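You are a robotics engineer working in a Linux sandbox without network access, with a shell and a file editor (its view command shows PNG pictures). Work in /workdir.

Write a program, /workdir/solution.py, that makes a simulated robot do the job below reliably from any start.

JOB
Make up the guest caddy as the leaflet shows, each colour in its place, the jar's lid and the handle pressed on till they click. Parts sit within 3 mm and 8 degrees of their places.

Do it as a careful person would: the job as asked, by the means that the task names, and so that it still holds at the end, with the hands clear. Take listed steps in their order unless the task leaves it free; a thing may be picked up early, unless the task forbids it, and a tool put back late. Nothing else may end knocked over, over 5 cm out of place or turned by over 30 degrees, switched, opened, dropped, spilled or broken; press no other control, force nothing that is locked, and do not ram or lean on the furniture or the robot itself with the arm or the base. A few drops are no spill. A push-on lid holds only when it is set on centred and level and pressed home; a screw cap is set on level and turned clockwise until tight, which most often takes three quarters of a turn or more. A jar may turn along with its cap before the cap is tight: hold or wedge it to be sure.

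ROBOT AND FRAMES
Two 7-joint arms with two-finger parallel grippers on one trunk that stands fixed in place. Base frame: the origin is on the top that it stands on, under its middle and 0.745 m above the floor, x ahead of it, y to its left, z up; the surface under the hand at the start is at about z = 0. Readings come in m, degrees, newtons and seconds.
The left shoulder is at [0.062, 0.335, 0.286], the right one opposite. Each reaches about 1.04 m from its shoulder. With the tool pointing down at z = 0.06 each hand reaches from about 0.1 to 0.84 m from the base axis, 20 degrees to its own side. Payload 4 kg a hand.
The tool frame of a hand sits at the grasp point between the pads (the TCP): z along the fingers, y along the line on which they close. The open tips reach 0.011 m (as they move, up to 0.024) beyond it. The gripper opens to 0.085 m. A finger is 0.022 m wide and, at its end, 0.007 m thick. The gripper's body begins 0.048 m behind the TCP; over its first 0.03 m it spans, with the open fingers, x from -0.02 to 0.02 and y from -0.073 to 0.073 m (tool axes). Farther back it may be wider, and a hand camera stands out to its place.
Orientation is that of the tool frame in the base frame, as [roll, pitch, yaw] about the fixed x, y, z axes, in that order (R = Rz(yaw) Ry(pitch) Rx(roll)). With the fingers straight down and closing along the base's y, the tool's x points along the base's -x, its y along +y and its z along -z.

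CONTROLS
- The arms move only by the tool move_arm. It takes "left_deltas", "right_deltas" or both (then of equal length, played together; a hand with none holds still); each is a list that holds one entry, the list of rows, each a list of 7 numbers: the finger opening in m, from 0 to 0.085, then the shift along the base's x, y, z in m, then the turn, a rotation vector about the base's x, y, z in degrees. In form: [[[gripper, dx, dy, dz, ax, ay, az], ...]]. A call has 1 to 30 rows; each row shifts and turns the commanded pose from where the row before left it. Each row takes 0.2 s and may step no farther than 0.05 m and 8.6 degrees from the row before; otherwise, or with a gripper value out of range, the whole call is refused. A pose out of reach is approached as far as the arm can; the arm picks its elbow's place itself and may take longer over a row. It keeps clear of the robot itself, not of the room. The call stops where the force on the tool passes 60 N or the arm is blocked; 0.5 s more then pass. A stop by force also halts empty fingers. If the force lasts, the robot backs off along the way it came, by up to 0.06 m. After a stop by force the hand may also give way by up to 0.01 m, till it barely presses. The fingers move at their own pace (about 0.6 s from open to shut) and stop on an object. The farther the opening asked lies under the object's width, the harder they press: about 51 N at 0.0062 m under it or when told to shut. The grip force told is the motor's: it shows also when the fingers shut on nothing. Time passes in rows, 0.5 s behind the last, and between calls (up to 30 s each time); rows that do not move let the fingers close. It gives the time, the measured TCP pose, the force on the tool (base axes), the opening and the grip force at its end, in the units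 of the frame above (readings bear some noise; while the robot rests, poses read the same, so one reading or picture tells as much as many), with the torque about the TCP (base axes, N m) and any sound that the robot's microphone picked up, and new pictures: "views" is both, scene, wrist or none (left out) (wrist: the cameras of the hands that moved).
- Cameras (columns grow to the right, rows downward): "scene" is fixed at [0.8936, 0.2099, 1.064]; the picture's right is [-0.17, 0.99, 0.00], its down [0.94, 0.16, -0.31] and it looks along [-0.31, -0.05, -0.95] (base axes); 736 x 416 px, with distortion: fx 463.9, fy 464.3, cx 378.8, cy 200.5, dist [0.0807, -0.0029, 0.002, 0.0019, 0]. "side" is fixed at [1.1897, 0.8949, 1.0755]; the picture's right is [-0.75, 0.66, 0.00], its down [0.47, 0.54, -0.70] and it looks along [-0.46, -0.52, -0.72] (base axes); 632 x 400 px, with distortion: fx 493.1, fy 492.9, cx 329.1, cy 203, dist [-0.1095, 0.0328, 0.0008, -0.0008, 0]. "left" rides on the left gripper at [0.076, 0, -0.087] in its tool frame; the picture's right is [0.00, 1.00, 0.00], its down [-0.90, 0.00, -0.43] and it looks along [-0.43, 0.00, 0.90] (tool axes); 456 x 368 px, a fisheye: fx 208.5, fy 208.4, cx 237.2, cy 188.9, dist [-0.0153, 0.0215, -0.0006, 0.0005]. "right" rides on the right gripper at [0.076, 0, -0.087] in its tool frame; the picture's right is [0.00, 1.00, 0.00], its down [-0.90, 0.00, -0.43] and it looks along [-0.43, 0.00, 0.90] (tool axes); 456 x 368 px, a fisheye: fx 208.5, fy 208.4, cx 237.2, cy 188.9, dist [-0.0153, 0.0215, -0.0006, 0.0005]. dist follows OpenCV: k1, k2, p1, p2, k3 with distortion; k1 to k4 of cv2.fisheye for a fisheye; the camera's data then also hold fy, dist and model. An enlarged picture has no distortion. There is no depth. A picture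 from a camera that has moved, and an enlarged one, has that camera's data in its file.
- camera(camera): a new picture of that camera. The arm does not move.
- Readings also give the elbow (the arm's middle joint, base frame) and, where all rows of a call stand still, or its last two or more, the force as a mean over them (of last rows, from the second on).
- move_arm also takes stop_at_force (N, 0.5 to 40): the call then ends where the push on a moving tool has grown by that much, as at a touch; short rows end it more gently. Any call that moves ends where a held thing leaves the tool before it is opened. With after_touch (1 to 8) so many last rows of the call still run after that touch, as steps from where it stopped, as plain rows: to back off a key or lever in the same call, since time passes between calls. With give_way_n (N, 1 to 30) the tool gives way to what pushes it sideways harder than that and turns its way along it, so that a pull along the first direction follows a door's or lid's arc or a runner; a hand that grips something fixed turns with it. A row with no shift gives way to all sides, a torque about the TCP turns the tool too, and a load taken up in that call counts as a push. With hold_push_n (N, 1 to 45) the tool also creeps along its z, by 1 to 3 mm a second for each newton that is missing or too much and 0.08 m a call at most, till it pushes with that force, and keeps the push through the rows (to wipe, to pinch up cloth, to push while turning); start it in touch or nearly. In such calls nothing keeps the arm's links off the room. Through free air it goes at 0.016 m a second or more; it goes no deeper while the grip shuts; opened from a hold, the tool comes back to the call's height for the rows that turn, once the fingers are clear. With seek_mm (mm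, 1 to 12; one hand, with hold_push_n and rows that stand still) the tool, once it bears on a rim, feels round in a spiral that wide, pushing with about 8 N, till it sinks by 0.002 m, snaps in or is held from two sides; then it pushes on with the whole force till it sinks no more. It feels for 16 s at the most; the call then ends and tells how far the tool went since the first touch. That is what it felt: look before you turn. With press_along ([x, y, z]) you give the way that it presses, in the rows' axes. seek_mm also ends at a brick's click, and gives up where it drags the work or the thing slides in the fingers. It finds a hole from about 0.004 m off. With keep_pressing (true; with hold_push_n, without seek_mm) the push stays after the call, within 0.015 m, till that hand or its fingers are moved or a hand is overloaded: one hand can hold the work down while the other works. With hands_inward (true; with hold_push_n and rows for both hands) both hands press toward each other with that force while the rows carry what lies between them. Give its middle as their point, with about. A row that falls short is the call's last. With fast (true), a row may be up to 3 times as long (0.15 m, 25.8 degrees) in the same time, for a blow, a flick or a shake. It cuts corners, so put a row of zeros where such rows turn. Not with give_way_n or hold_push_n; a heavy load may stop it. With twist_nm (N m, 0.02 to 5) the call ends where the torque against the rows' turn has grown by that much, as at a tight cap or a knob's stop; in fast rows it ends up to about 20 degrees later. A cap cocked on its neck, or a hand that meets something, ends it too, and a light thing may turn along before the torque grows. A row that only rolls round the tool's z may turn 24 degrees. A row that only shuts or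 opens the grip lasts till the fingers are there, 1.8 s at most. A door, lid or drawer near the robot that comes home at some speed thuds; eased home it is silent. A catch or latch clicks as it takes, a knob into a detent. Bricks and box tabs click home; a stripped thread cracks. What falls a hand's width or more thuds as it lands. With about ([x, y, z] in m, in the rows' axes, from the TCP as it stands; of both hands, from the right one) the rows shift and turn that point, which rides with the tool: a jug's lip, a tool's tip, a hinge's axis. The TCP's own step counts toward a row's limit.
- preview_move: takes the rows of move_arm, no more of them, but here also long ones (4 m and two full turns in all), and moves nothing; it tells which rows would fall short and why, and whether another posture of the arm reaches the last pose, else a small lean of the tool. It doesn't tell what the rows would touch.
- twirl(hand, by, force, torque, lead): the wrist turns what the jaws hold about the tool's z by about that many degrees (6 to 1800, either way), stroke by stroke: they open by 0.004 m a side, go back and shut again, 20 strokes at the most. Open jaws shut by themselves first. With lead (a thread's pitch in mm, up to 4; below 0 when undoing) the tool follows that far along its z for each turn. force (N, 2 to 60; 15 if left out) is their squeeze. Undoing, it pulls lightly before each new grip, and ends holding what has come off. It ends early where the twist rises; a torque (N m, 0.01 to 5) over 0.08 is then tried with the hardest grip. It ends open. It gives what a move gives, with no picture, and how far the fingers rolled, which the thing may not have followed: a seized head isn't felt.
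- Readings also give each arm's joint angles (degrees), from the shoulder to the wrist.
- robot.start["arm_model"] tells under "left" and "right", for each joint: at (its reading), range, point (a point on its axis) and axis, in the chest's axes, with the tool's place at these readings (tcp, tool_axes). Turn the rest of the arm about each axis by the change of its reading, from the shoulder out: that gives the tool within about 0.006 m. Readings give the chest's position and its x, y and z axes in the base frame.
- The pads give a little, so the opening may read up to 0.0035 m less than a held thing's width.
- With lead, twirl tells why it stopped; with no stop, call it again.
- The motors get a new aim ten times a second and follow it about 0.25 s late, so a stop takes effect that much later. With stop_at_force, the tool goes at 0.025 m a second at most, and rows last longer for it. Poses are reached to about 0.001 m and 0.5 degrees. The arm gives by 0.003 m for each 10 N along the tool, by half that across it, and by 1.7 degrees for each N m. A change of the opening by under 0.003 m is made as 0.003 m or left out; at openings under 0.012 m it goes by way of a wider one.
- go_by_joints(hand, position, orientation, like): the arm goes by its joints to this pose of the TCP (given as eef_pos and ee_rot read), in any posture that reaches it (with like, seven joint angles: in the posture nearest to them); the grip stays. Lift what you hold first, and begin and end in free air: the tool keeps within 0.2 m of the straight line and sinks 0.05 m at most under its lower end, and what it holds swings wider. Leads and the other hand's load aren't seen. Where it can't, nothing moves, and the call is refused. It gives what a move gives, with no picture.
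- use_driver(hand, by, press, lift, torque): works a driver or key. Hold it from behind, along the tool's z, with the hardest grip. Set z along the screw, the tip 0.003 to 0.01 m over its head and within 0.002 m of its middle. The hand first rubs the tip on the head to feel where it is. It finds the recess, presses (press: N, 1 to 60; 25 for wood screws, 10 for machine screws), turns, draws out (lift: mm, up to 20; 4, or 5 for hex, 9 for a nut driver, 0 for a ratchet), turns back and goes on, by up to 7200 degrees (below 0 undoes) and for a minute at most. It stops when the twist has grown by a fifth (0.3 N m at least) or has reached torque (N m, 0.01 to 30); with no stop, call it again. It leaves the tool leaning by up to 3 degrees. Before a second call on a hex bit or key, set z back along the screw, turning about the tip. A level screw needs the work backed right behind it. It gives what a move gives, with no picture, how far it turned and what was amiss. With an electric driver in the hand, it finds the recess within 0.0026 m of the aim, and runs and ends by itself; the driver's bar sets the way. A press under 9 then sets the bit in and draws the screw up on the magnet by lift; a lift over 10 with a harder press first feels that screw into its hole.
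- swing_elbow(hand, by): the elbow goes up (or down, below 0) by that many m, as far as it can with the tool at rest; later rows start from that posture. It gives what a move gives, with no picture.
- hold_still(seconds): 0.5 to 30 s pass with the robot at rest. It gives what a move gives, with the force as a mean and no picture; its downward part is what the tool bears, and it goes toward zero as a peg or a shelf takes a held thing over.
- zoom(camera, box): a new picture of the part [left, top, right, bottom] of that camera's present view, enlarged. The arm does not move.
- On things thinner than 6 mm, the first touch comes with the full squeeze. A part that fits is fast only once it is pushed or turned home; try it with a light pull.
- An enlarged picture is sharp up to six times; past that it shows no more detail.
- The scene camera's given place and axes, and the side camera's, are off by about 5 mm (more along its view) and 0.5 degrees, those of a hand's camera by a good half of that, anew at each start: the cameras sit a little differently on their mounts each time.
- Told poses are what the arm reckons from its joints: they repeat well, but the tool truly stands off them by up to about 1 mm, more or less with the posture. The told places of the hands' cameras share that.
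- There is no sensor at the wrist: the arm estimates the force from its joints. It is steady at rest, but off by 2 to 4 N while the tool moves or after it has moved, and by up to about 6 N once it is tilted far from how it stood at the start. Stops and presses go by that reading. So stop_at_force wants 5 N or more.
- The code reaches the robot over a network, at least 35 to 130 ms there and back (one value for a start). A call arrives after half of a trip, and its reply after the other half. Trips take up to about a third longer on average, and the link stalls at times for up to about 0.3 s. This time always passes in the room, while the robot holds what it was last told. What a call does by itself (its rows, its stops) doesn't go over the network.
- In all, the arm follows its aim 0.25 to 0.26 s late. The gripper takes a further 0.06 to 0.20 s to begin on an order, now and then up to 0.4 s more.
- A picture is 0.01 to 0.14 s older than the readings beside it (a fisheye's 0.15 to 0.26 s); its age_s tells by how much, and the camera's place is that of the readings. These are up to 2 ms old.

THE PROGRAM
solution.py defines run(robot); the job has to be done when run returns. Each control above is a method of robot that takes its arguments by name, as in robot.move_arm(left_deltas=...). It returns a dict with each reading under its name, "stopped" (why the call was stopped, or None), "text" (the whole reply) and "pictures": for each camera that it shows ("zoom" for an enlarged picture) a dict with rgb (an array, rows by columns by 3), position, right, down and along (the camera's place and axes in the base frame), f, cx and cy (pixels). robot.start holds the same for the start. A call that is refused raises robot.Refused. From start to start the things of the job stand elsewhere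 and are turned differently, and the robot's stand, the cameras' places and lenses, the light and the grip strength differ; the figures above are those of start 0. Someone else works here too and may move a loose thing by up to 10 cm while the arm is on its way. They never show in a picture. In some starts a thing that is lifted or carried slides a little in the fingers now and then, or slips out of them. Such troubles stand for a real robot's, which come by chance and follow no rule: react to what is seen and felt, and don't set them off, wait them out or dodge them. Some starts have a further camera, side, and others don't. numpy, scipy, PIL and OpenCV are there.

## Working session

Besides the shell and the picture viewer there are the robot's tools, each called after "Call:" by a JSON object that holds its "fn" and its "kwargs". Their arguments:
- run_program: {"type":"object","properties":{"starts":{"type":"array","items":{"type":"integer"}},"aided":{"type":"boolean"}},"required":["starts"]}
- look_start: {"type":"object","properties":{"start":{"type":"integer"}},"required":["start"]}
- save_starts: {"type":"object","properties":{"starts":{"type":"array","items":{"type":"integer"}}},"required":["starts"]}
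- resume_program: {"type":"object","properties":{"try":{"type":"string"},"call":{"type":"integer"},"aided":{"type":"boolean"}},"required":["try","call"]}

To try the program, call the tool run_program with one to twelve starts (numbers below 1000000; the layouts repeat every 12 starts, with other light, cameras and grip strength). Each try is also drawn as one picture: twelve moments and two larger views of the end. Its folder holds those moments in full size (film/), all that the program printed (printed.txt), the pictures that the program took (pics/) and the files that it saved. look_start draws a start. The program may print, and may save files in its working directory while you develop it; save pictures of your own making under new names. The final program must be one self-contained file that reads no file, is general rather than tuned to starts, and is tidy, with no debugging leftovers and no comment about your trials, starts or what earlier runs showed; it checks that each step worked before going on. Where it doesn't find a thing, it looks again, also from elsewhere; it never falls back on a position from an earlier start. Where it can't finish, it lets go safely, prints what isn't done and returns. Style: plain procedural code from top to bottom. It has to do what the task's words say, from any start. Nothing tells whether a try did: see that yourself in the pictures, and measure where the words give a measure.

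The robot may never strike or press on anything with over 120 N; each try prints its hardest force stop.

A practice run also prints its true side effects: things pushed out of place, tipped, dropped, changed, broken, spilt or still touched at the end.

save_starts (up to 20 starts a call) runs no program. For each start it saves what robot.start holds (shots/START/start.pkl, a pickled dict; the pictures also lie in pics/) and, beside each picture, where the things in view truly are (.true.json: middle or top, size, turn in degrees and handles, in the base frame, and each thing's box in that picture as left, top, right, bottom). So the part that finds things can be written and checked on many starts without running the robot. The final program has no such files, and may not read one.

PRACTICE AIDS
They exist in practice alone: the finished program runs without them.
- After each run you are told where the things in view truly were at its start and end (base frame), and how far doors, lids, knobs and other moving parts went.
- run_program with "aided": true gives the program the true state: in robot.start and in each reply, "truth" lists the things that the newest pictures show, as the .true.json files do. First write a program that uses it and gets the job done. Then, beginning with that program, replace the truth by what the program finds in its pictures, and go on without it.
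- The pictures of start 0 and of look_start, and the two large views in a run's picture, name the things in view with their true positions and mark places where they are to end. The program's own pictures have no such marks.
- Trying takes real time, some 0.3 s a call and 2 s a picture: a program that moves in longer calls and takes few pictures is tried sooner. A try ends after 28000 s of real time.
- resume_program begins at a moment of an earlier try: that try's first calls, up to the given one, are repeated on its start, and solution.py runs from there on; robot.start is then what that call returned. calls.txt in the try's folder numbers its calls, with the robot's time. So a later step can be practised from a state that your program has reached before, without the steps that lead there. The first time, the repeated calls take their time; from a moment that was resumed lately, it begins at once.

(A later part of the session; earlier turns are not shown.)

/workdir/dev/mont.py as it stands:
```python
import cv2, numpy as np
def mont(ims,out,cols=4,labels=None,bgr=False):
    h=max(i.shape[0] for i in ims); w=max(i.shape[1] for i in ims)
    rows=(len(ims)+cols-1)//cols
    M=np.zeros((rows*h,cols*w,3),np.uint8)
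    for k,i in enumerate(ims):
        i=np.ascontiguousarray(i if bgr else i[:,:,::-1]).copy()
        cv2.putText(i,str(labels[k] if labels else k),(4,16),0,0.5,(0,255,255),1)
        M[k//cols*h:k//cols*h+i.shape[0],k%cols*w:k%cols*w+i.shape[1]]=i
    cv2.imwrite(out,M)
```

```bash
cd /workdir && s=1063; cat runs/050_start$s/printed.txt | tail -3; sed -n '/STEP handle/,$p' runs/050_start$s/log.txt | grep -v "   at \|press \|search\|mould" | cut -c1-190 | head -90
```

```text
[76] STEP handle t 109.1 real 275
[76] plan handle place left 0.018 0.031 15.2253
[85]    fit 2 grip handle 0.84 [-0.81 -0.02 -0.35  0.23 -0.15 -0.25]
[92] grip 17.7 22.1 7.0
[95] DROP handle
[95] LOST handle [-123.31   -0.3    40.08   -0.     -0.02  179.77]
[99]    fit 3 look_round handle 0.88 [ 0.59 -0.15 -0.44 -0.27 -0.14  0.2 ]
[99]    fit 4 look_round handle 0.85 [ 0.12  0.11 -0.   -0.   -0.    0.14]
[99] find_again handle 0.8503 [-122.66   -0.28    0.67    0.22   -0.43 -179.82]
[99] plan handle place left 0.018 0.031 15.7251
[106]    fit 5 grip handle 0.86 [-0.35  0.31 -0.3   0.24  0.01 -0.27]
[114] grip 17.7 22.7 7.0
[117] DROP handle
[117] LOST handle [-123.2    -0.3    40.78   -0.31    0.07  179.95]
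[121]    fit 6 look_round handle 0.81 [-1.02 -0.26 -0.32 -0.09  2.96  0.1 ]
[121]    fit 7 look_round handle 0.77 [ 0.09  0.06 -0.   -0.    0.   -0.01]
[138] dump round 1 handle
[138] find_again handle 0.851 [-125.21    0.39    1.17    5.32    0.01  179.9 ]
[138] plan handle place left 0.018 0.031 15.7025
[147]    fit 8 grip handle 0.83 [ 0.49  0.87 -0.41  0.29 -0.25 -0.11]
[150] grip 17.7 22.1 7.0
[155]    fit 9 measure_in_hand handle 0.76 [ 0.56 -0.67  0.24  0.7  -0.23  0.06]
[155]    fit 10 measure_in_hand handle 0.79 [ 0.28 -0.46  0.85 -1.68 -2.76 -0.16]
[155]    fit 11 measure_in_hand handle 0.71 [-0.52 -0.39  1.56  8.15 -6.04  0.18]
[155]    fit 12 measure_in_hand handle 0.87 [ 0.16 -0.65  3.66  0.03 -0.81  0.11]
[158]    fit 13 measure_in_hand handle 0.79 [-0.21 -0.11  0.09 -0.07 -0.21  0.31]
[158]    fit 14 measure_in_hand handle 0.79 [-0.38 -0.13  0.56 -0.12 -0.61  0.3 ]
[158]    fit 15 measure_in_hand handle 0.69 [-0.48 -0.33  1.57  5.64 -2.54 -0.38]
[158]    fit 16 measure_in_hand handle 0.68 [ -0.55  -0.15   0.91 -12.68  -0.97   0.44]
[161]   ! move_arm ['stopped in row 4 (left hand): the held thing left the tool']
[162] put handle short -7.8667 slide 0.0 off [-0.34  0.13 -7.87 -0.1   0.14 -0.11] [0.1, 0.4, -0.3]
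[162] LOST handle [-123.67   -0.09   -7.87    0.22    0.16  179.79]
[166]    fit 17 look_round handle 0.48 [-1.92 -0.23 -0.04  0.09 -0.62  1.25]
[179] dump round 2 handle
[179] find_again handle 0.8012 [  54.86  -11.38   39.55  123.72   -1.4  -127.25]
[179] plan handle offer right 0.008 0.021 9.6818
[190]    fit 18 grip handle 0.68 [-1.24  1.2  -0.02 -0.07 -0.06  0.57]
[190]    fit 19 grip handle 0.71 [-1.25  1.6   0.03 -0.25 -0.21  0.68]
[198] grip 8.0 37.9 7.0
[201]    fit 20 measure_in_hand handle 0.81 [ 0.09  0.03 -0.28 -3.72 -0.66  0.32]
[201]    fit 21 measure_in_hand handle 0.85 [ 0.08  0.03 -0.99 -2.46 -1.6   0.25]
[207]    fit 22 measure_in_hand handle 0.71 [ 0.9  -0.05  0.66  3.67  1.14 -0.2 ]
[207]    fit 23 measure_in_hand handle 0.9 [-0.01 -0.24  7.2   0.73  0.5   0.03]
[207] plan over ('place', np.float64(15.09949126250181), array([ 0.  , -0.  ,  0.13]))
[211]    fit 24 look_at_offered handle 0.57 [-1.04 -0.79  0.    0.34  0.96 -3.17]
[211]    fit 25 look_at_offered handle 0.7 [ 0.07 -0.81 -1.35  0.38  0.5  -0.21]
[211]    fit 26 look_at_offered handle 0.54 [ 0.88 -2.24 -0.52 -0.    0.24 -7.37]
[211]    fit 27 look_at_offered handle 0.67 [ 3.08 -2.42 -0.88 -0.25 -0.76 -4.42]
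[211]    fit 28 look_at_offered handle 0.54 [-1.42 -1.19 -0.03  0.17  0.89  1.37]
[211]    fit 29 look_at_offered handle 0.51 [-1.25 -1.84 -0.39 -0.17  0.94  1.04]
[211]    fit 30 look_at_offered handle 0.69 [ 0.61 -0.03 -0.59  0.69  0.53 -9.99]
[211]    fit 31 look_at_offered handle 0.42 [ 2.06 -1.28 -0.2   0.32 -0.02 -4.55]
[211]    fit 32 look_at_offered handle 0.67 [ 0.13 -0.88 -0.58  0.38  0.36  9.61]
[211]    fit 33 look_at_offered handle 0.38 [ 0.46 10.39 -0.84 -0.88  0.61  1.71]
[219] grip 17.3 23.1 7.0
[229]    fit 34 measure_in_hand handle 0.63 [-0.06  0.7   0.39 -0.42 -0.   -0.25]
[229]    fit 35 measure_in_hand handle 0.6 [ -0.05   0.93  -1.09 -13.7   -0.51   1.12]
[229]    fit 36 measure_in_hand handle 0.88 [-0.34  0.77  1.56  1.89 -0.21 -0.36]
[230]    fit 37 measure_hosts tray 0.86 [-0.42  0.27 -0.03 -0.    0.01 -0.03]
[236] put handle short -9.0137 slide 0.0 off [ 0.54 -0.19 -9.01  0.03  0.27 -0.16] [-0.5, 2.0, -2.8]
[239]    fit 38 measure_in_hand handle 0.66 [ 0.45 -0.12  0.42  0.05 -0.54 -0.22]
[239]    fit 39 measure_in_hand handle 0.88 [-0.44  0.    5.88  0.42 -0.31 -0.19]
[240]    fit 40 measure_hosts tray 0.93 [ 0.   -0.06 -0.09  0.    0.   -0.  ]
[243] put handle short -8.2051 slide 0.0 off [-0.07  0.34 -8.21  0.01 -0.11  0.02] [-0.7, 0.1, -0.2]
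[246]    fit 41 measure_in_hand handle 0.86 [-0.33  0.05  0.17 -1.06 -0.13  0.03]
[246]    fit 42 measure_in_hand handle 0.85 [-0.54  0.03  0.66 -0.99 -0.42  0.03]
[247]    fit 43 measure_hosts tray 0.93 [ 0.21 -0.09  0.02  0.    0.   -0.  ]
[253] put handle short -7.8316 slide 0.0 off [-0.71 -0.15 -7.83 -0.22 -0.17 -0.11] [0.3, 1.6, -0.8]
[257]    fit 44 measure_in_hand handle 0.89 [-0.12  0.1   0.06  0.01 -0.22 -0.13]
[263] put handle short -7.5904 slide 0.0 off [-0.06  0.37 -7.59  0.27  0.06  0.08] [0.1, 0.5, -1.6]
[266]    fit 45 measure_in_hand handle 0.82 [ 0.34 -0.05  0.55  0.12 -0.01 -0.01]
[266]    fit 46 measure_in_hand handle 0.89 [-0.15 -0.04  2.85 -0.   -0.15 -0.03]
[271] put handle short -8.3285 slide 0.0 off [-0.86  0.12 -8.33  0.05 -0.02  0.09] [-1.4, 1.1, -1.9]
[274]    fit 47 measure_in_hand handle 0.84 [-0.01  0.02  0.48 -0.03  0.24  0.06]
[274]    fit 48 measure_in_hand handle 0.86 [-0.32  0.04  1.56 -0.04  0.06  0.05]
[280] put handle short -8.6047 slide 0.0 off [ 0.06  0.25 -8.6   0.1   0.15  0.04] [-0.1, 1.4, 0.4]
[284]    fit 49 measure_in_hand handle 0.87 [-0.1  -0.1   0.32  0.    0.11 -0.03]
[284]    fit 50 measure_in_hand handle 0.87 [-0.39 -0.09  1.   -0.   -0.11 -0.03]
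[290] put handle short -8.028 slide 0.0 off [ 0.76  0.02 -8.03 -0.39  0.16 -0.03] [0.7, 1.6, -1.4]
[293]    fit 51 measure_in_hand handle 0.88 [-0.07  0.19  0.3  -0.02 -0.01 -0.06]
[293]    fit 52 measure_in_hand handle 0.84 [-0.35  0.18  1.08 -0.02 -0.37 -0.06]
[299] put handle short -8.6241 slide 0.0 off [-0.45  0.26 -8.62  0.19  0.12  0.33] [-0.1, 1.3, -0.9]
[302]    fit 53 measure_in_hand handle 0.86 [-0.12 -0.02  0.26 -0.02 -0.   -0.  ]
[302]    fit 54 measure_in_hand handle 0.88 [-0.36 -0.02  0.87 -0.03 -0.31  0.  ]
[308] put handle short -7.5839 slide 0.0 off [ 0.03  0.45 -7.58  0.19  0.3  -0.07] [1.1, 2.2, -0.5]
[310]   ! move_arm ['stopped in row 23 (left hand): touch']
[314]    fit 55 look_after handle 0.54 [-0.04 -0.01 -0.01 -0.06 -0.16 -0.3 ]
[314]    fit 56 look_after handle 0.23 [-0.75 -0.01 -0.   -0.    0.    0.54]
[314]    fit 57 look_after handle 0.78 [-0.31  0.1  -1.48 -0.29 -0.55 -1.32]
[314]    fit 58 look_after handle 0.59 [-1.04  0.26 -0.   -0.    0.    0.91]
```

```bash
cd /workdir && s=1063; sed -n '/STEP handle/,$p' runs/050_start$s/log.txt | grep -v "   at \|press \|search\|mould\|   fit" | cut -c1-190 | sed -n '34,200p' | head -90; cat dev/fits.py; python3 dev/fits.py 050_start1063 8-16
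```

```text
[335] dump round 3 handle
[363] dump round 4 handle
[363] find_again handle 0.6772 [   1.11   -1.12   17.66 -119.1    -4.61  127.87]
[363] plan handle offer right 0.008 0.021 9.9105
[375] plan handle offer right 0.008 0.021 9.9092
[388] grip 0.0 28.1 7.0
[389] grip 0.0 27.2 13.0
[412] dump round 5 handle
[440] dump round 6 handle
[440] find_again handle 0.789 [ 61.73   5.3   31.37   9.22 -90.26  -7.59]
[457] dump round 7 handle
[457] find_again handle 0.7686 [   1.7    -1.06   11.   -122.29   -1.54  127.62]
[457] plan handle offer right 0.008 0.021 9.423
[476] grip 8.0 37.9 7.0
[485] plan over ('place', np.float64(15.163231514024524), array([ 0.  , -0.  ,  0.13]))
[494] grip 17.7 22.5 7.0
[513] put handle short -8.9406 slide 0.0 off [-0.41 -0.39 -8.94 -0.02 -0.09  0.27] [0.3, 1.7, -1.6]
[522] put handle short -7.7919 slide 0.0 off [-0.67 -0.13 -7.79  0.14 -0.06  0.06] [-0.4, -0.1, -0.8]
[531] put handle short -7.5055 slide 0.0 off [-0.09  0.6  -7.51  0.06  0.01 -0.09] [-0.3, 1.3, 0.6]
[541] put handle short -8.1918 slide 0.0 off [-0.03 -0.44 -8.19  0.06 -0.11 -0.13] [-0.6, 0.8, -2.1]
[550] put handle short -7.9912 slide 0.0 off [-0.45  0.32 -7.99  0.   -0.08 -0.21] [-1.3, 1.4, 0.1]
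[559] put handle short -7.8418 slide 0.0 off [ 0.32 -0.37 -7.84 -0.23 -0.11 -0.07] [-0.6, 0.6, -0.9]
[561]   ! move_arm ['stopped in row 24 (left hand): touch']
[584] dump round 8 handle
[584] find_again handle 0.8557 [   0.16    3.97    3.71  113.79    1.66 -138.04]
[584] plan handle offer right 0.008 0.021 9.6986
[603] grip 7.6 37.7 7.0
[612] plan over ('place', np.float64(15.087802303303983), array([ 0.  , -0.  ,  0.13]))
[623] grip 17.7 22.5 7.0
[640] put handle short -7.7078 slide 0.0 off [ 0.11 -0.33 -7.71  0.03 -0.11  0.03] [0.1, 1.4, -0.6]
[649] put handle short -7.9592 slide 0.0 off [ 0.14  0.1  -7.96  0.11  0.32  0.01] [0.4, 1.9, -1.5]
[658] put handle short -8.0198 slide 0.0 off [ 0.77 -0.1  -8.02  0.25  0.12  0.15] [0.4, 1.5, -2.6]
[668] put handle short -7.7459 slide 0.0 off [ 0.01 -0.42 -7.75  0.03  0.15  0.24] [-0.2, 1.7, -1.2]
[677] put handle short -8.1373 slide 0.0 off [ 0.13 -0.4  -8.14  0.16 -0.35  0.17] [0.7, 2.2, -0.5]
[686] put handle short -8.1598 slide 0.0 off [ 0.45  0.5  -8.16  0.1  -0.15 -0.01] [-0.4, -0.6, -1.4]
[688]   ! move_arm ['stopped in row 25 (left hand): touch']
[712] dump round 9 handle
[712] find_again handle 0.7034 [  0.85   4.93  14.26  -0.42 -84.45   4.03]
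[712] plan handle offer right 0.008 0.021 9.7781
[731] grip 8.0 38.0 7.0
[740] plan over ('place', np.float64(15.140632998249874), array([-0.  ,  0.  ,  0.13]))
[752] grip 17.7 22.7 7.0
[770] put handle short -8.4428 slide 0.0 off [ 0.09 -0.13 -8.44  0.02 -0.08 -0.19] [-0.9, 1.0, -1.5]
[781] put handle short -8.5277 slide 0.0 off [ 0.11 -0.23 -8.53  0.08  0.01 -0.29] [0.7, 2.0, -0.8]
[791] put handle short -8.3145 slide 0.0 off [-0.11  0.22 -8.31 -0.35  0.11  0.08] [0.6, 0.0, -1.2]
[801] put handle short -7.7069 slide 0.0 off [-0.59  0.05 -7.71  0.14 -0.01 -0.31] [-0.1, 1.2, -1.0]
[810] put handle short -9.0327 slide 0.0 off [ 0.2   0.   -9.03  0.02  0.17  0.12] [0.2, 1.6, -0.8]
[819] put handle short -8.8405 slide 0.0 off [-0.09  0.09 -8.84 -0.02 -0.22  0.24] [-0.4, 1.9, -1.0]
[829] put handle short -7.7337 slide 0.0 off [-0.19 -0.26 -7.73  0.03 -0.17 -0.1 ] [0.0, 0.8, -0.7]
[838] put handle short -7.9939 slide 0.0 off [ 0.23  0.37 -7.99 -0.01 -0.29 -0.25] [-0.4, 2.1, -0.7]
[847] put handle short -7.5019 slide 0.0 off [-0.38 -0.23 -7.5   0.23  0.26  0.09] [-0.2, 1.6, -1.8]
[849]   ! move_arm ['stopped in row 25 (left hand): touch']
[873] dump round 10 handle
[873] find_again handle 0.7638 [  -0.73    5.84    7.2   118.7     0.44 -132.17]
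[873] plan handle offer right 0.008 0.021 9.8264
[893] grip 7.6 37.8 7.0
[902] plan over ('place', np.float64(14.773664185996026), array([ 0.  , -0.  ,  0.13]))
[913] grip 17.7 22.3 7.0
[932] put handle short -7.6743 slide 0.0 off [-0.3   0.57 -7.67  0.05 -0.08  0.21] [-0.3, 1.1, -0.9]
[941] put handle short -8.1014 slide 0.0 off [-0.17  0.04 -8.1   0.09 -0.11 -0.06] [0.7, 1.2, -0.8]
[950] put handle short -9.0746 slide 0.0 off [-0.08  0.43 -9.07 -0.33 -0.12 -0.01] [-0.5, 0.2, -1.3]
[960] put handle short -7.7155 slide 0.0 off [ 0.33  0.48 -7.72  0.06 -0.    0.26] [1.7, 0.8, -2.9]
[969] put handle short -8.4228 slide 0.0 off [-0.16  0.24 -8.42  0.13 -0.02  0.18] [-0.3, 1.7, -1.8]
[976] put handle short -7.8744 slide 0.0 off [-0.07 -0.48 -7.87  0.05 -0.03  0.1 ] [-0.4, 1.6, -2.7]
[978]   ! move_arm ['stopped in row 25 (left hand): touch']
[979]   ! move_arm ['heard: thud']
[1004] dump round 11 handle
[1004] find_again handle 0.7117 [   3.9    -4.64   15.83  118.46   -7.87 -132.92]
[1004] plan handle offer right 0.008 0.021 9.6797
[1022] grip 0.0 30.5 7.0
[1023] grip 0.0 30.2 13.0
[1046] dump round 12 handle
[1046] find_again handle 0.7789 [   3.61   -4.65    8.   -122.98    4.55  130.43]
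[1046] plan handle offer right 0.008 0.021 9.7708
[1065] grip 7.6 37.3 7.0
[1075] plan over ('place', np.float64(15.1489115037786), array([ 0.  , -0.  ,  0.13]))
[1083] grip 17.7 23.1 7.0
[1104]   ! move_arm ['stopped in row 4 (left hand): touch']
[1104] put handle short 35.234 slide 0.0 off [-0.04  0.01 35.23 -0.14  0.39  0.32] [1.1, -0.6, -1.1]
[1114]   ! move_arm ['stopped in row 3 (left hand): touch']
[1114] put handle short 37.1373 slide 0.0 off [ 0.28  0.27 37.14  0.15 -0.02  0.2 ] [0.2, 0.3, -1.7]
[1123]   ! move_arm ['stopped in row 4 (left hand): touch']
[1123] put handle short 35.0051 slide 0.0 off [ 0.35  0.4  35.01  0.02 -0.1   0.2 ] [0.6, 1.0, -1.9]
[1129]   ! move_arm ['stopped in row 9 (left hand): touch']
[1152] dump round 13 handle
[1182] dump round 14 handle
[1182] find_again handle 0.7059 [-57.91 -52.24 172.11 -26.17 176.61  -2.23]
[1197] dump round 15 handle
[1197] find_again handle 0.7647 [ -98.15  -64.77  161.79 -173.92  -26.16  -32.64]
[1212] dump round 16 handle
import sys,cv2,glob
from mont import mont
d=sorted(glob.glob('/workdir/runs/'+sys.argv[1]))[-1]; ids=[]
for a in sys.argv[2:]:
    ids+=list(range(int(a.split('-')[0]),int(a.split('-')[-1])+1))
ims=[cv2.imread(f'{d}/fits/{i:03d}.jpg') for i in ids]; ids=[i for i,m in zip(ids,ims) if m is not None]
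ims=[m if m.shape[1]<=456 else cv2.resize(m,None,fx=456/m.shape[1],fy=456/m.shape[1],interpolation=cv2.INTER_AREA) for m in ims if m is not None]
mont(ims,'/workdir/dev/a.png',min(4,len(ims)),ids,bgr=True)
```

View /workdir/dev/a.png

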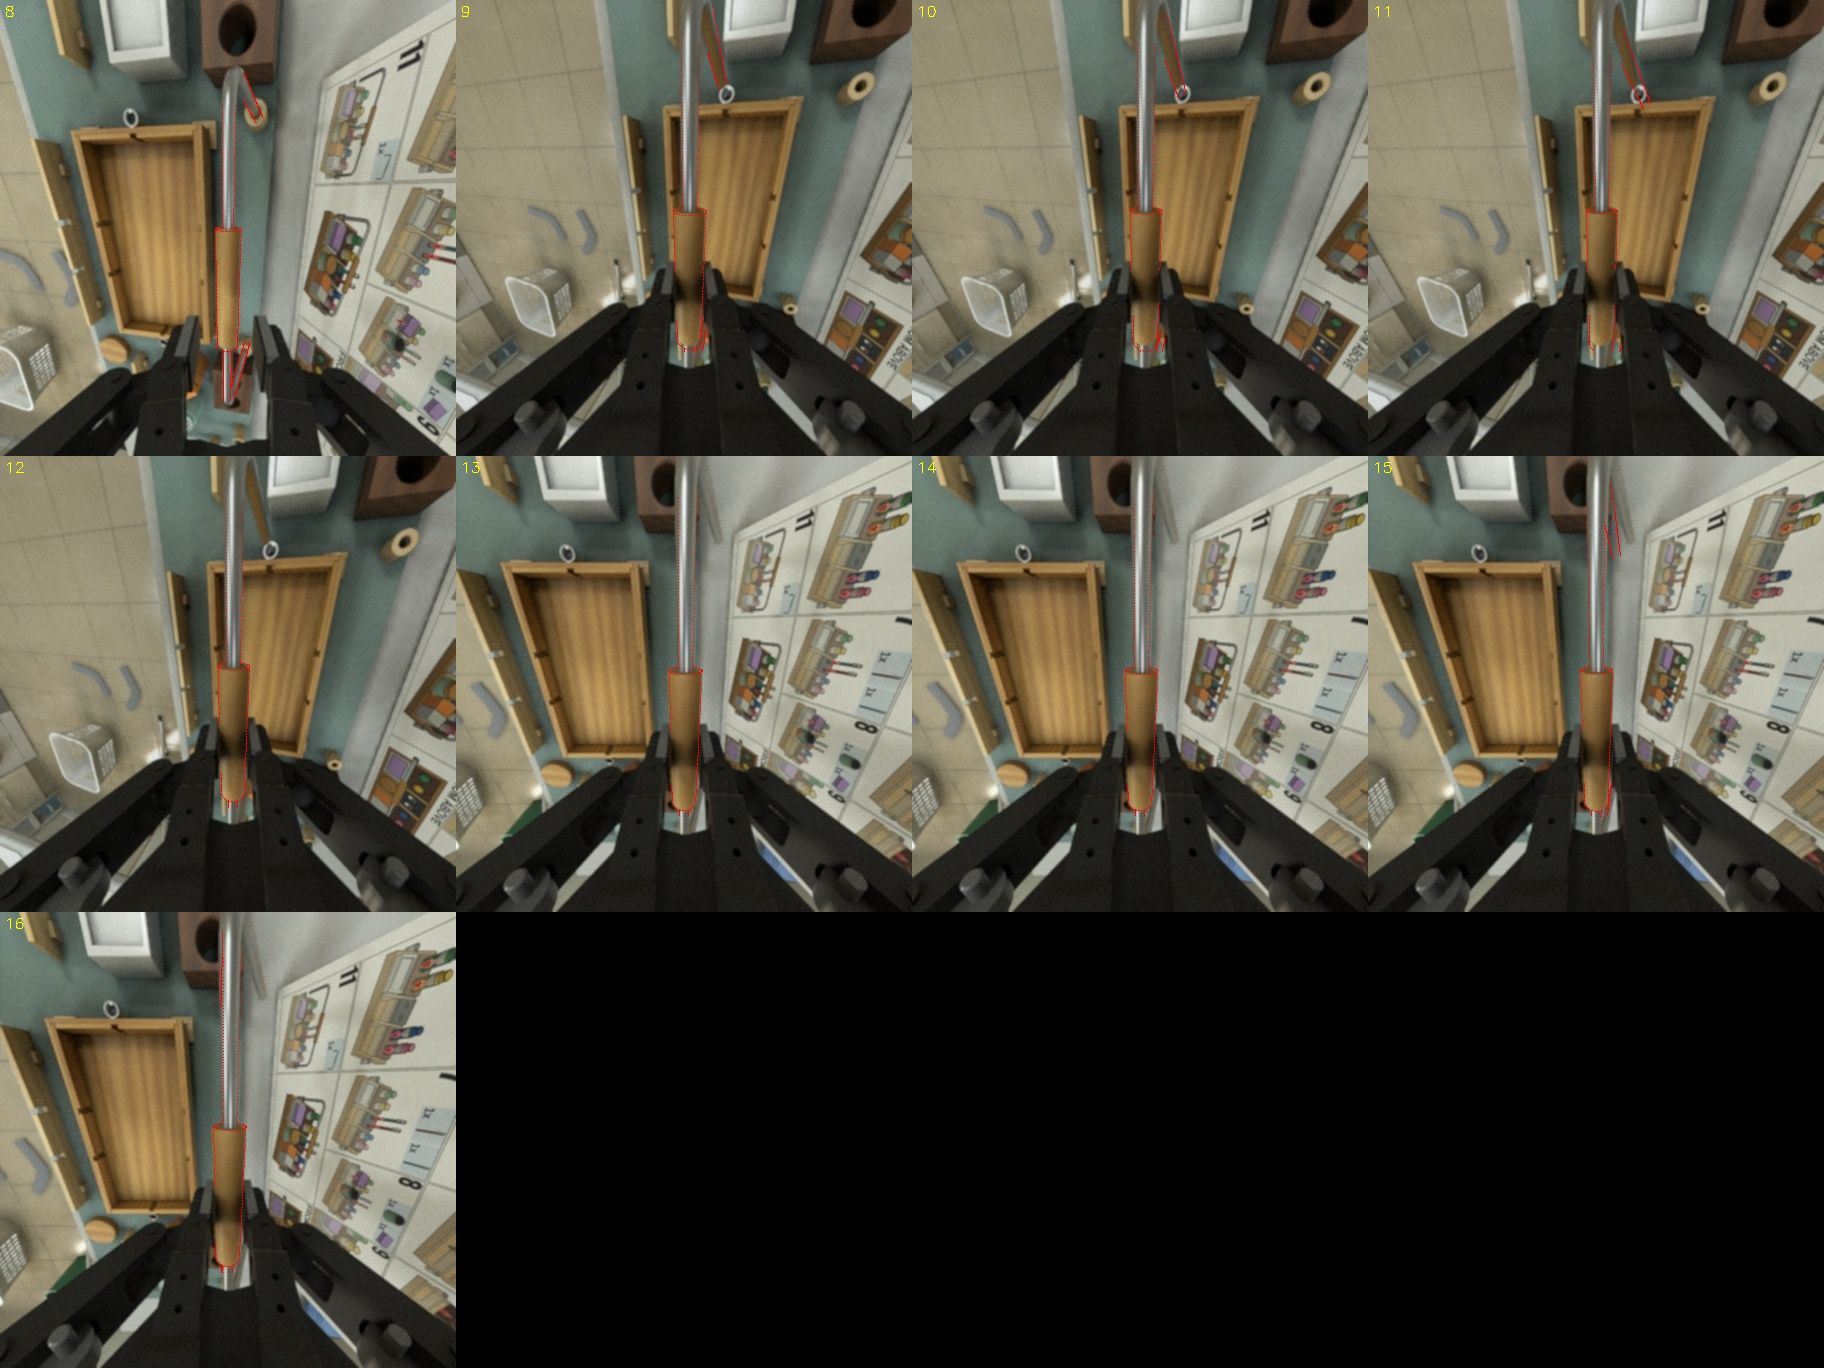

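```bash
cd /workdir && python3 dev/fits.py 050_start1063 34 35 36 38 39 41 44 47; grep -c "measure_in_hand handle" runs/*/log.txt | grep -v ":0" | while IFS=: read f n; do d=$(dirname $f); echo $d $n $(ls $d/fits 2>/dev/null | grep -c pkl); done; sed -n '/^def make_view/,/^def ask/p;/^def edge_profiles/,/^def fit/p' src/20_vision.py; sed -n '/^def outline/,/^def hidden_by/p' src/10_shapes.py
```

```text
runs/014_start0 1 18
runs/015_start2 1 117
runs/015_start6 1 118
runs/015_start9 1 129
runs/019_start13 1 119
runs/019_start14 1 125
runs/019_start21 1 119
runs/019_start22 1 128
runs/019_start23 1 117
runs/025_start15 2 144
runs/025_start17 3 131
runs/025_start19 2 177
runs/025_start20 2 315
runs/026_start18 2 157
runs/026_start20 2 118
runs/026_start25 2 142
runs/026_start26 2 115
runs/027_start27 2 118
runs/027_start28 2 132
runs/028_start29 1 110
runs/028_start30 2 127
runs/028_start32 1 110
runs/028_start33 1 122
runs/028_start34 2 111
runs/029_start1008 2 172
runs/029_start1009 1 173
runs/029_start1011 2 149
runs/029_start1012 1 162
runs/029_start1013 1 121
runs/029_start1014 2 160
runs/029_start1015 35 173
runs/029_start1016 2 193
runs/034_start1018 1 140
runs/034_start1021 2 131
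runs/034_start1022 2 167
runs/034_start1023 1 269
runs/034_start1024 1 164
runs/035_start1027 1 186
runs/035_start1028 1 242
runs/035_start1029 1 167
runs/035_start1030 1 403
runs/035_start1031 1 175
runs/036_start37 1 150
runs/036_start38 2 168
runs/036_start39 2 137
runs/036_start40 1 147
runs/036_start41 2 360
runs/036_start42 1 149
runs/036_start43 2 146
runs/036_start44 1 152
runs/036_start45 2 204
runs/036_start46 2 152
runs/036_start47 1 136
runs/036_start48 1 136
runs/038_start49 1 133
runs/038_start50 4 151
runs/038_start51 2 140
runs/038_start52 2 142
runs/038_start53 2 137
runs/038_start54 1 152
runs/038_start55 2 142
runs/038_start56 1 131
runs/038_start57 1 145
runs/038_start58 1 129
runs/038_start59 1 129
runs/038_start60 1 144
runs/041_start1033 2 167
runs/041_start1035 1 213
runs/041_start1036 1 72
runs/041_start1037 1 140
runs/041_start1039 2 398
runs/048_start72 5 27
runs/050_start1056 2 15
runs/050_start1058 1 17
runs/050_start1061 2 16
runs/050_start1063 214 346
def make_view(camera, picture):
    """A picture with its camera's corrected pose and the hands that may stand in its way."""
    rgb = np.asarray(picture["rgb"], np.float32)
    told = told_pose(picture)
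    hands = [(gripper_shape(width_of(hand)), tool_pose(hand), hand) for hand in HANDS]
    hands += [(*link, None) for hand in HANDS if hand != camera for link in arm_models(hand)]
    return SimpleNamespace(camera=camera, lens=picture, told=told, pose=told @ state.mount[camera], hands=hands,
                           soft=cv2.GaussianBlur(16 * np.sqrt(rgb + 8), (0, 0), 0.8))


def project(lens, pose, points):
    """Pixels of points for a camera at that pose; far outside the picture for points behind it."""
    local = (np.asarray(points) - pose[:3, 3]) @ pose[:3, :3]
    ahead = np.maximum(local[..., 2], 1e-4)
    x, y = local[..., 0] / ahead, local[..., 1] / ahead
    square = x * x + y * y
    if lens.get("model") == "fisheye":
        radius = np.sqrt(square) + 1e-9
        angle = np.arctan(radius)
        scale = angle * np.polyval([*lens["dist"][::-1], 1], angle ** 2) / radius
        x, y = x * scale, y * scale
    elif lens.get("model") == "radial":
        k1, k2, p1, p2, k3 = lens["dist"]
        scale = np.polyval([k3, k2, k1, 1], np.minimum(square, 2))
        x, y = (x * scale + 2 * p1 * x * y + p2 * (square + 2 * x * x),
                y * scale + p1 * (square + 2 * y * y) + 2 * p2 * x * y)
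    return np.stack([lens["f"] * x + lens["cx"] - 0.5, lens.get("fy", lens["f"]) * y + lens["cy"] - 0.5], -1)


def pixels_at(view, image, points):
    """The picture's values at a two-dimensional array of points."""
    where = np.clip(project(view.lens, view.pose, points), -1e4, 1e4).astype(np.float32)
    return cv2.remap(image, where[..., 0], where[..., 1], cv2.INTER_LINEAR, borderMode=cv2.BORDER_REPLICATE)


def in_sight(view, points, cover=()):
    """Which points lie in the picture and behind neither a hand nor one of the covering models."""
    where = project(view.lens, view.pose, points)
    seen = ((where > 3) & (where < np.array(view.soft.shape[1::-1]) - 4)).all(1)
    if view.lens.get("model") == "fisheye":
        seen &= np.hypot(*(where - (view.lens["cx"], view.lens["cy"])).T) < 1.08 * view.lens["f"]
    for shape, pose, hand in view.hands:
        own = hand == view.camera
        pieces = shape[:1] + shape[4:] if own else shape
        seen[seen] = ~hidden_by(pieces, pose, view.pose[:3, 3], points[seen], (0.5 if own else 6) * MM)
    for shape, pose in cover:
        seen[seen] = ~hidden_by(shape, pose, view.pose[:3, 3], points[seen])
    return seen


def showing(shape, pose, view, cover):
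    """How many points of a model's outline the view shows."""
    points = carry(pose, outline(shape, carry(inverse(pose), view.pose[:3, 3]), 3 * MM)[0])
    return 1 + in_sight(view, points, [(shape, pose), *cover]).sum()


def ask(control, **arguments):
def edge_profiles(shape, pose, views, reach, cover):
    """Edge strength across the model's visible edges, up to reach to either side of each point.

    Returns the points, the directions of search, the profiles and each point's size of a pixel.
    """
    found = []
    spacing = max(1.5 * MM, bounds(shape)[1].max() / 30)
    for view in views:
        eye = view.pose[:3, 3]
        points, along = outline(shape, carry(inverse(pose), eye), spacing)
        points, along = carry(pose, points), along @ pose[:3, :3].T
        rays = points - eye
        across = np.cross(rays, along)
        lean = np.linalg.norm(across, axis=1) / np.linalg.norm(rays, axis=1)
        keep = (lean > 0.15) & in_sight(view, points, [(shape, pose), *cover])
        if not keep.any():
            continue
        points, along, across, lean = points[keep], along[keep], across[keep], lean[keep]
        across /= np.linalg.norm(across, axis=1)[:, None]
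        shift = project(view.lens, view.pose, points + 1e-4 * across) - project(view.lens, view.pose, points)
        pixel = 1e-4 / np.linalg.norm(shift, axis=1)
        stride = np.maximum(pixel, reach / (STEPS // 2))[:, None, None] * 0.7
        grid = points[:, None] + np.linspace(-reach, reach, STEPS)[:, None] * across[:, None]
        slide = np.minimum(2.5 * pixel / lean, 1.5 * MM)[:, None, None] * along[:, None]
        change = sum(s * pixels_at(view, view.soft, grid + s * stride * across[:, None] + k * slide)
                     for s in (-1, 1) for k in (-1, 0, 1))
        found.append((points, across, np.linalg.norm(change, axis=2) / 3, pixel))
    return [np.concatenate(column) for column in zip(*found)]


def fit(shape, pose, views, doubt, axes=None, cover=()):
def outline(shape, eye, step):
    """Points on the edges and silhouettes of a model as seen from eye, and the edges' directions."""
    points, directions = [], []

    def add_line(start, end):
        length = np.linalg.norm(end - start)
        count = max(min(6, int(length / (0.9 * MM)) + 1), int(length / step))
        margin = min(0.2, 0.0015 / length)
        points.append(start + np.linspace(margin, 1 - margin, count)[:, None] * (end - start))
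        directions.append(np.tile((end - start) / length, (count, 1)))

    def add_ring(middle, radius, k):
        u, v = np.eye(3)[(k + 1) % 3], np.eye(3)[(k + 2) % 3]
        angle = np.linspace(0, 2 * np.pi, max(16, int(2 * np.pi * radius / step)), endpoint=False)[:, None]
        points.append(middle + radius * (np.cos(angle) * u + np.sin(angle) * v))
        directions.append(np.cos(angle) * v - np.sin(angle) * u)

    for kind, first, *rest in shape:
        if kind == "line":
            add_line(first, rest[0])
        elif kind == "ring":
            add_ring(first, rest[0], 2)
        elif kind == "box":
            for k in range(3):
                for corner in CORNERS[CORNERS[:, k] < 0]:
                    add_line(first + corner * rest[0], first + (corner + 2 * np.eye(3)[k]) * rest[0])
        elif kind in ("rod", "drum"):
            radius, half, k = rest
            axis = np.eye(3)[k]
            toward = (eye - first) * (1 - axis)
            distance = np.linalg.norm(toward)
            for s in (-1, 1):
                if kind == "drum":
                    add_ring(first + s * half * axis, radius, k)
                if distance > radius:
                    near = radius / distance
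                    flank = radius * (near * toward + s * np.sqrt(1 - near ** 2) * np.cross(axis, toward)) / distance
                    add_line(first + flank - half * axis, first + flank + half * axis)
    return np.vstack(points), np.vstack(directions)


def hidden_by(shape, pose, eye, points, swell=-0.3 * MM):
```

View /workdir/dev/a.png

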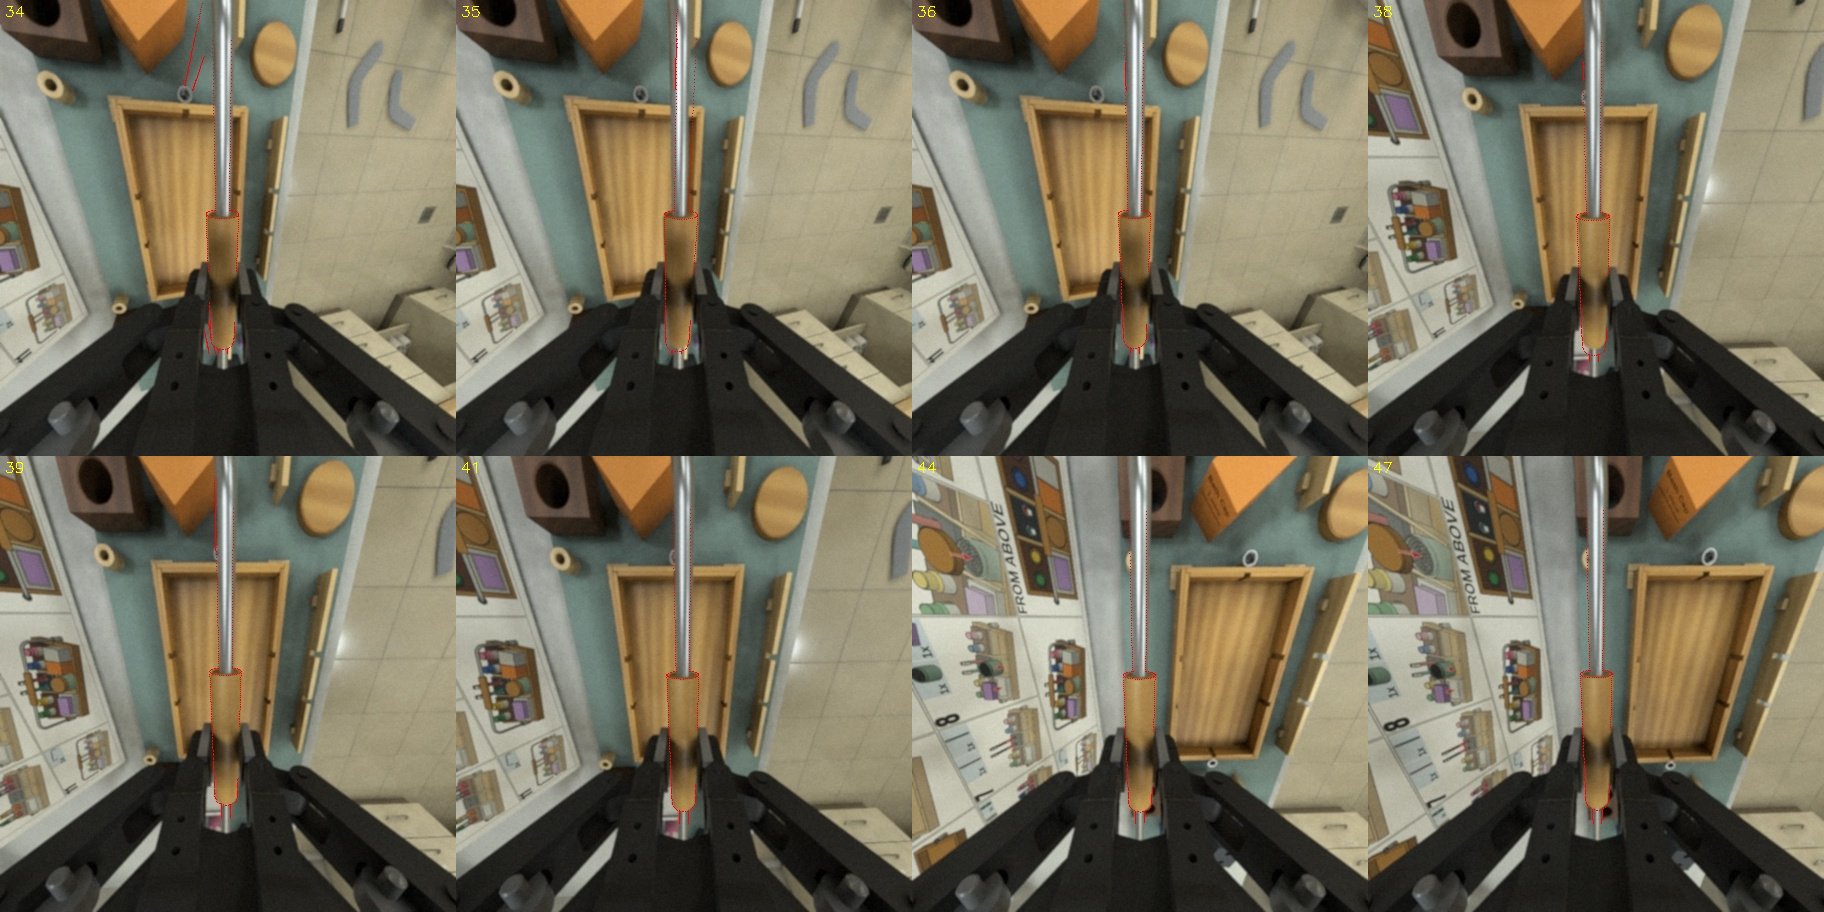

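```bash
cd /workdir && cat dev/seq.py; sed -n '/STEP handle/,$p' runs/050_start1063/log.txt | grep "^\[\(166\|179\|190\|201\|207\|211\|229\)\]" | head -3 >/dev/null; awk 'NR>=160 && NR<=232' runs/050_start1063/calls.txt | grep -n "zoom\|camera" | cut -c1-100
```

```text
"""seq.py RUN T0 T1 [cols] [every]: montage of a run's pictures between two robot times -> dev/a.png"""
import glob,sys,os,cv2,numpy as np
run,t0,t1=sys.argv[1],float(sys.argv[2]),float(sys.argv[3]); cols=int(sys.argv[4]) if len(sys.argv)>4 else 6
d=f'/workdir/runs/{run}'
calls=[l.split() for l in open(d+'/calls.txt')]
pics=sorted(glob.glob(d+'/pics/*.png'),key=lambda p:int(os.path.basename(p).split('_')[0]))
pc=[c for c in calls if c[-1] in('zoom','camera')]
ims=[]; S=1500//cols
for c,p in zip(pc,pics[len(pics)-len(pc):]):
    if t0<=float(c[1])<=t1:
        im=cv2.imread(p); f=S/max(im.shape[:2]); im=cv2.resize(im,None,fx=f,fy=f,interpolation=cv2.INTER_AREA)
        o=np.zeros((S,S,3),np.uint8); o[:im.shape[0],:im.shape[1]]=im[:S,:S]
        cv2.putText(o,f'c{c[0]} {c[1]}s {os.path.basename(p)[:-4]}',(2,S-5),0,.42,(0,255,255),1); ims.append(o)
if len(sys.argv)>5: ims=ims[::int(sys.argv[5])]
while len(ims)%cols: ims.append(ims[0]*0)
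cv2.imwrite('/workdir/dev/a.png',np.vstack([np.hstack(ims[i:i+cols]) for i in range(0,len(ims),cols)])); print(len(ims))
6:165 317.5 s zoom
7:166 317.6 s zoom
8:167 318.8 s zoom
9:168 321.2 s zoom
12:171 325.4 s zoom
16:175 332.0 s zoom
20:179 338.9 s zoom
27:186 374.0 s zoom
28:187 374.1 s zoom
29:188 374.2 s zoom
30:189 374.3 s camera
31:190 377.3 s zoom
42:201 393.4 s zoom
48:207 405.4 s zoom
52:211 413.4 s zoom
70:229 447.9 s zoom
71:230 448.2 s zoom
```

```bash
cd /workdir && python3 dev/seq.py 050_start1063 324 449 5
```

```text
15
```

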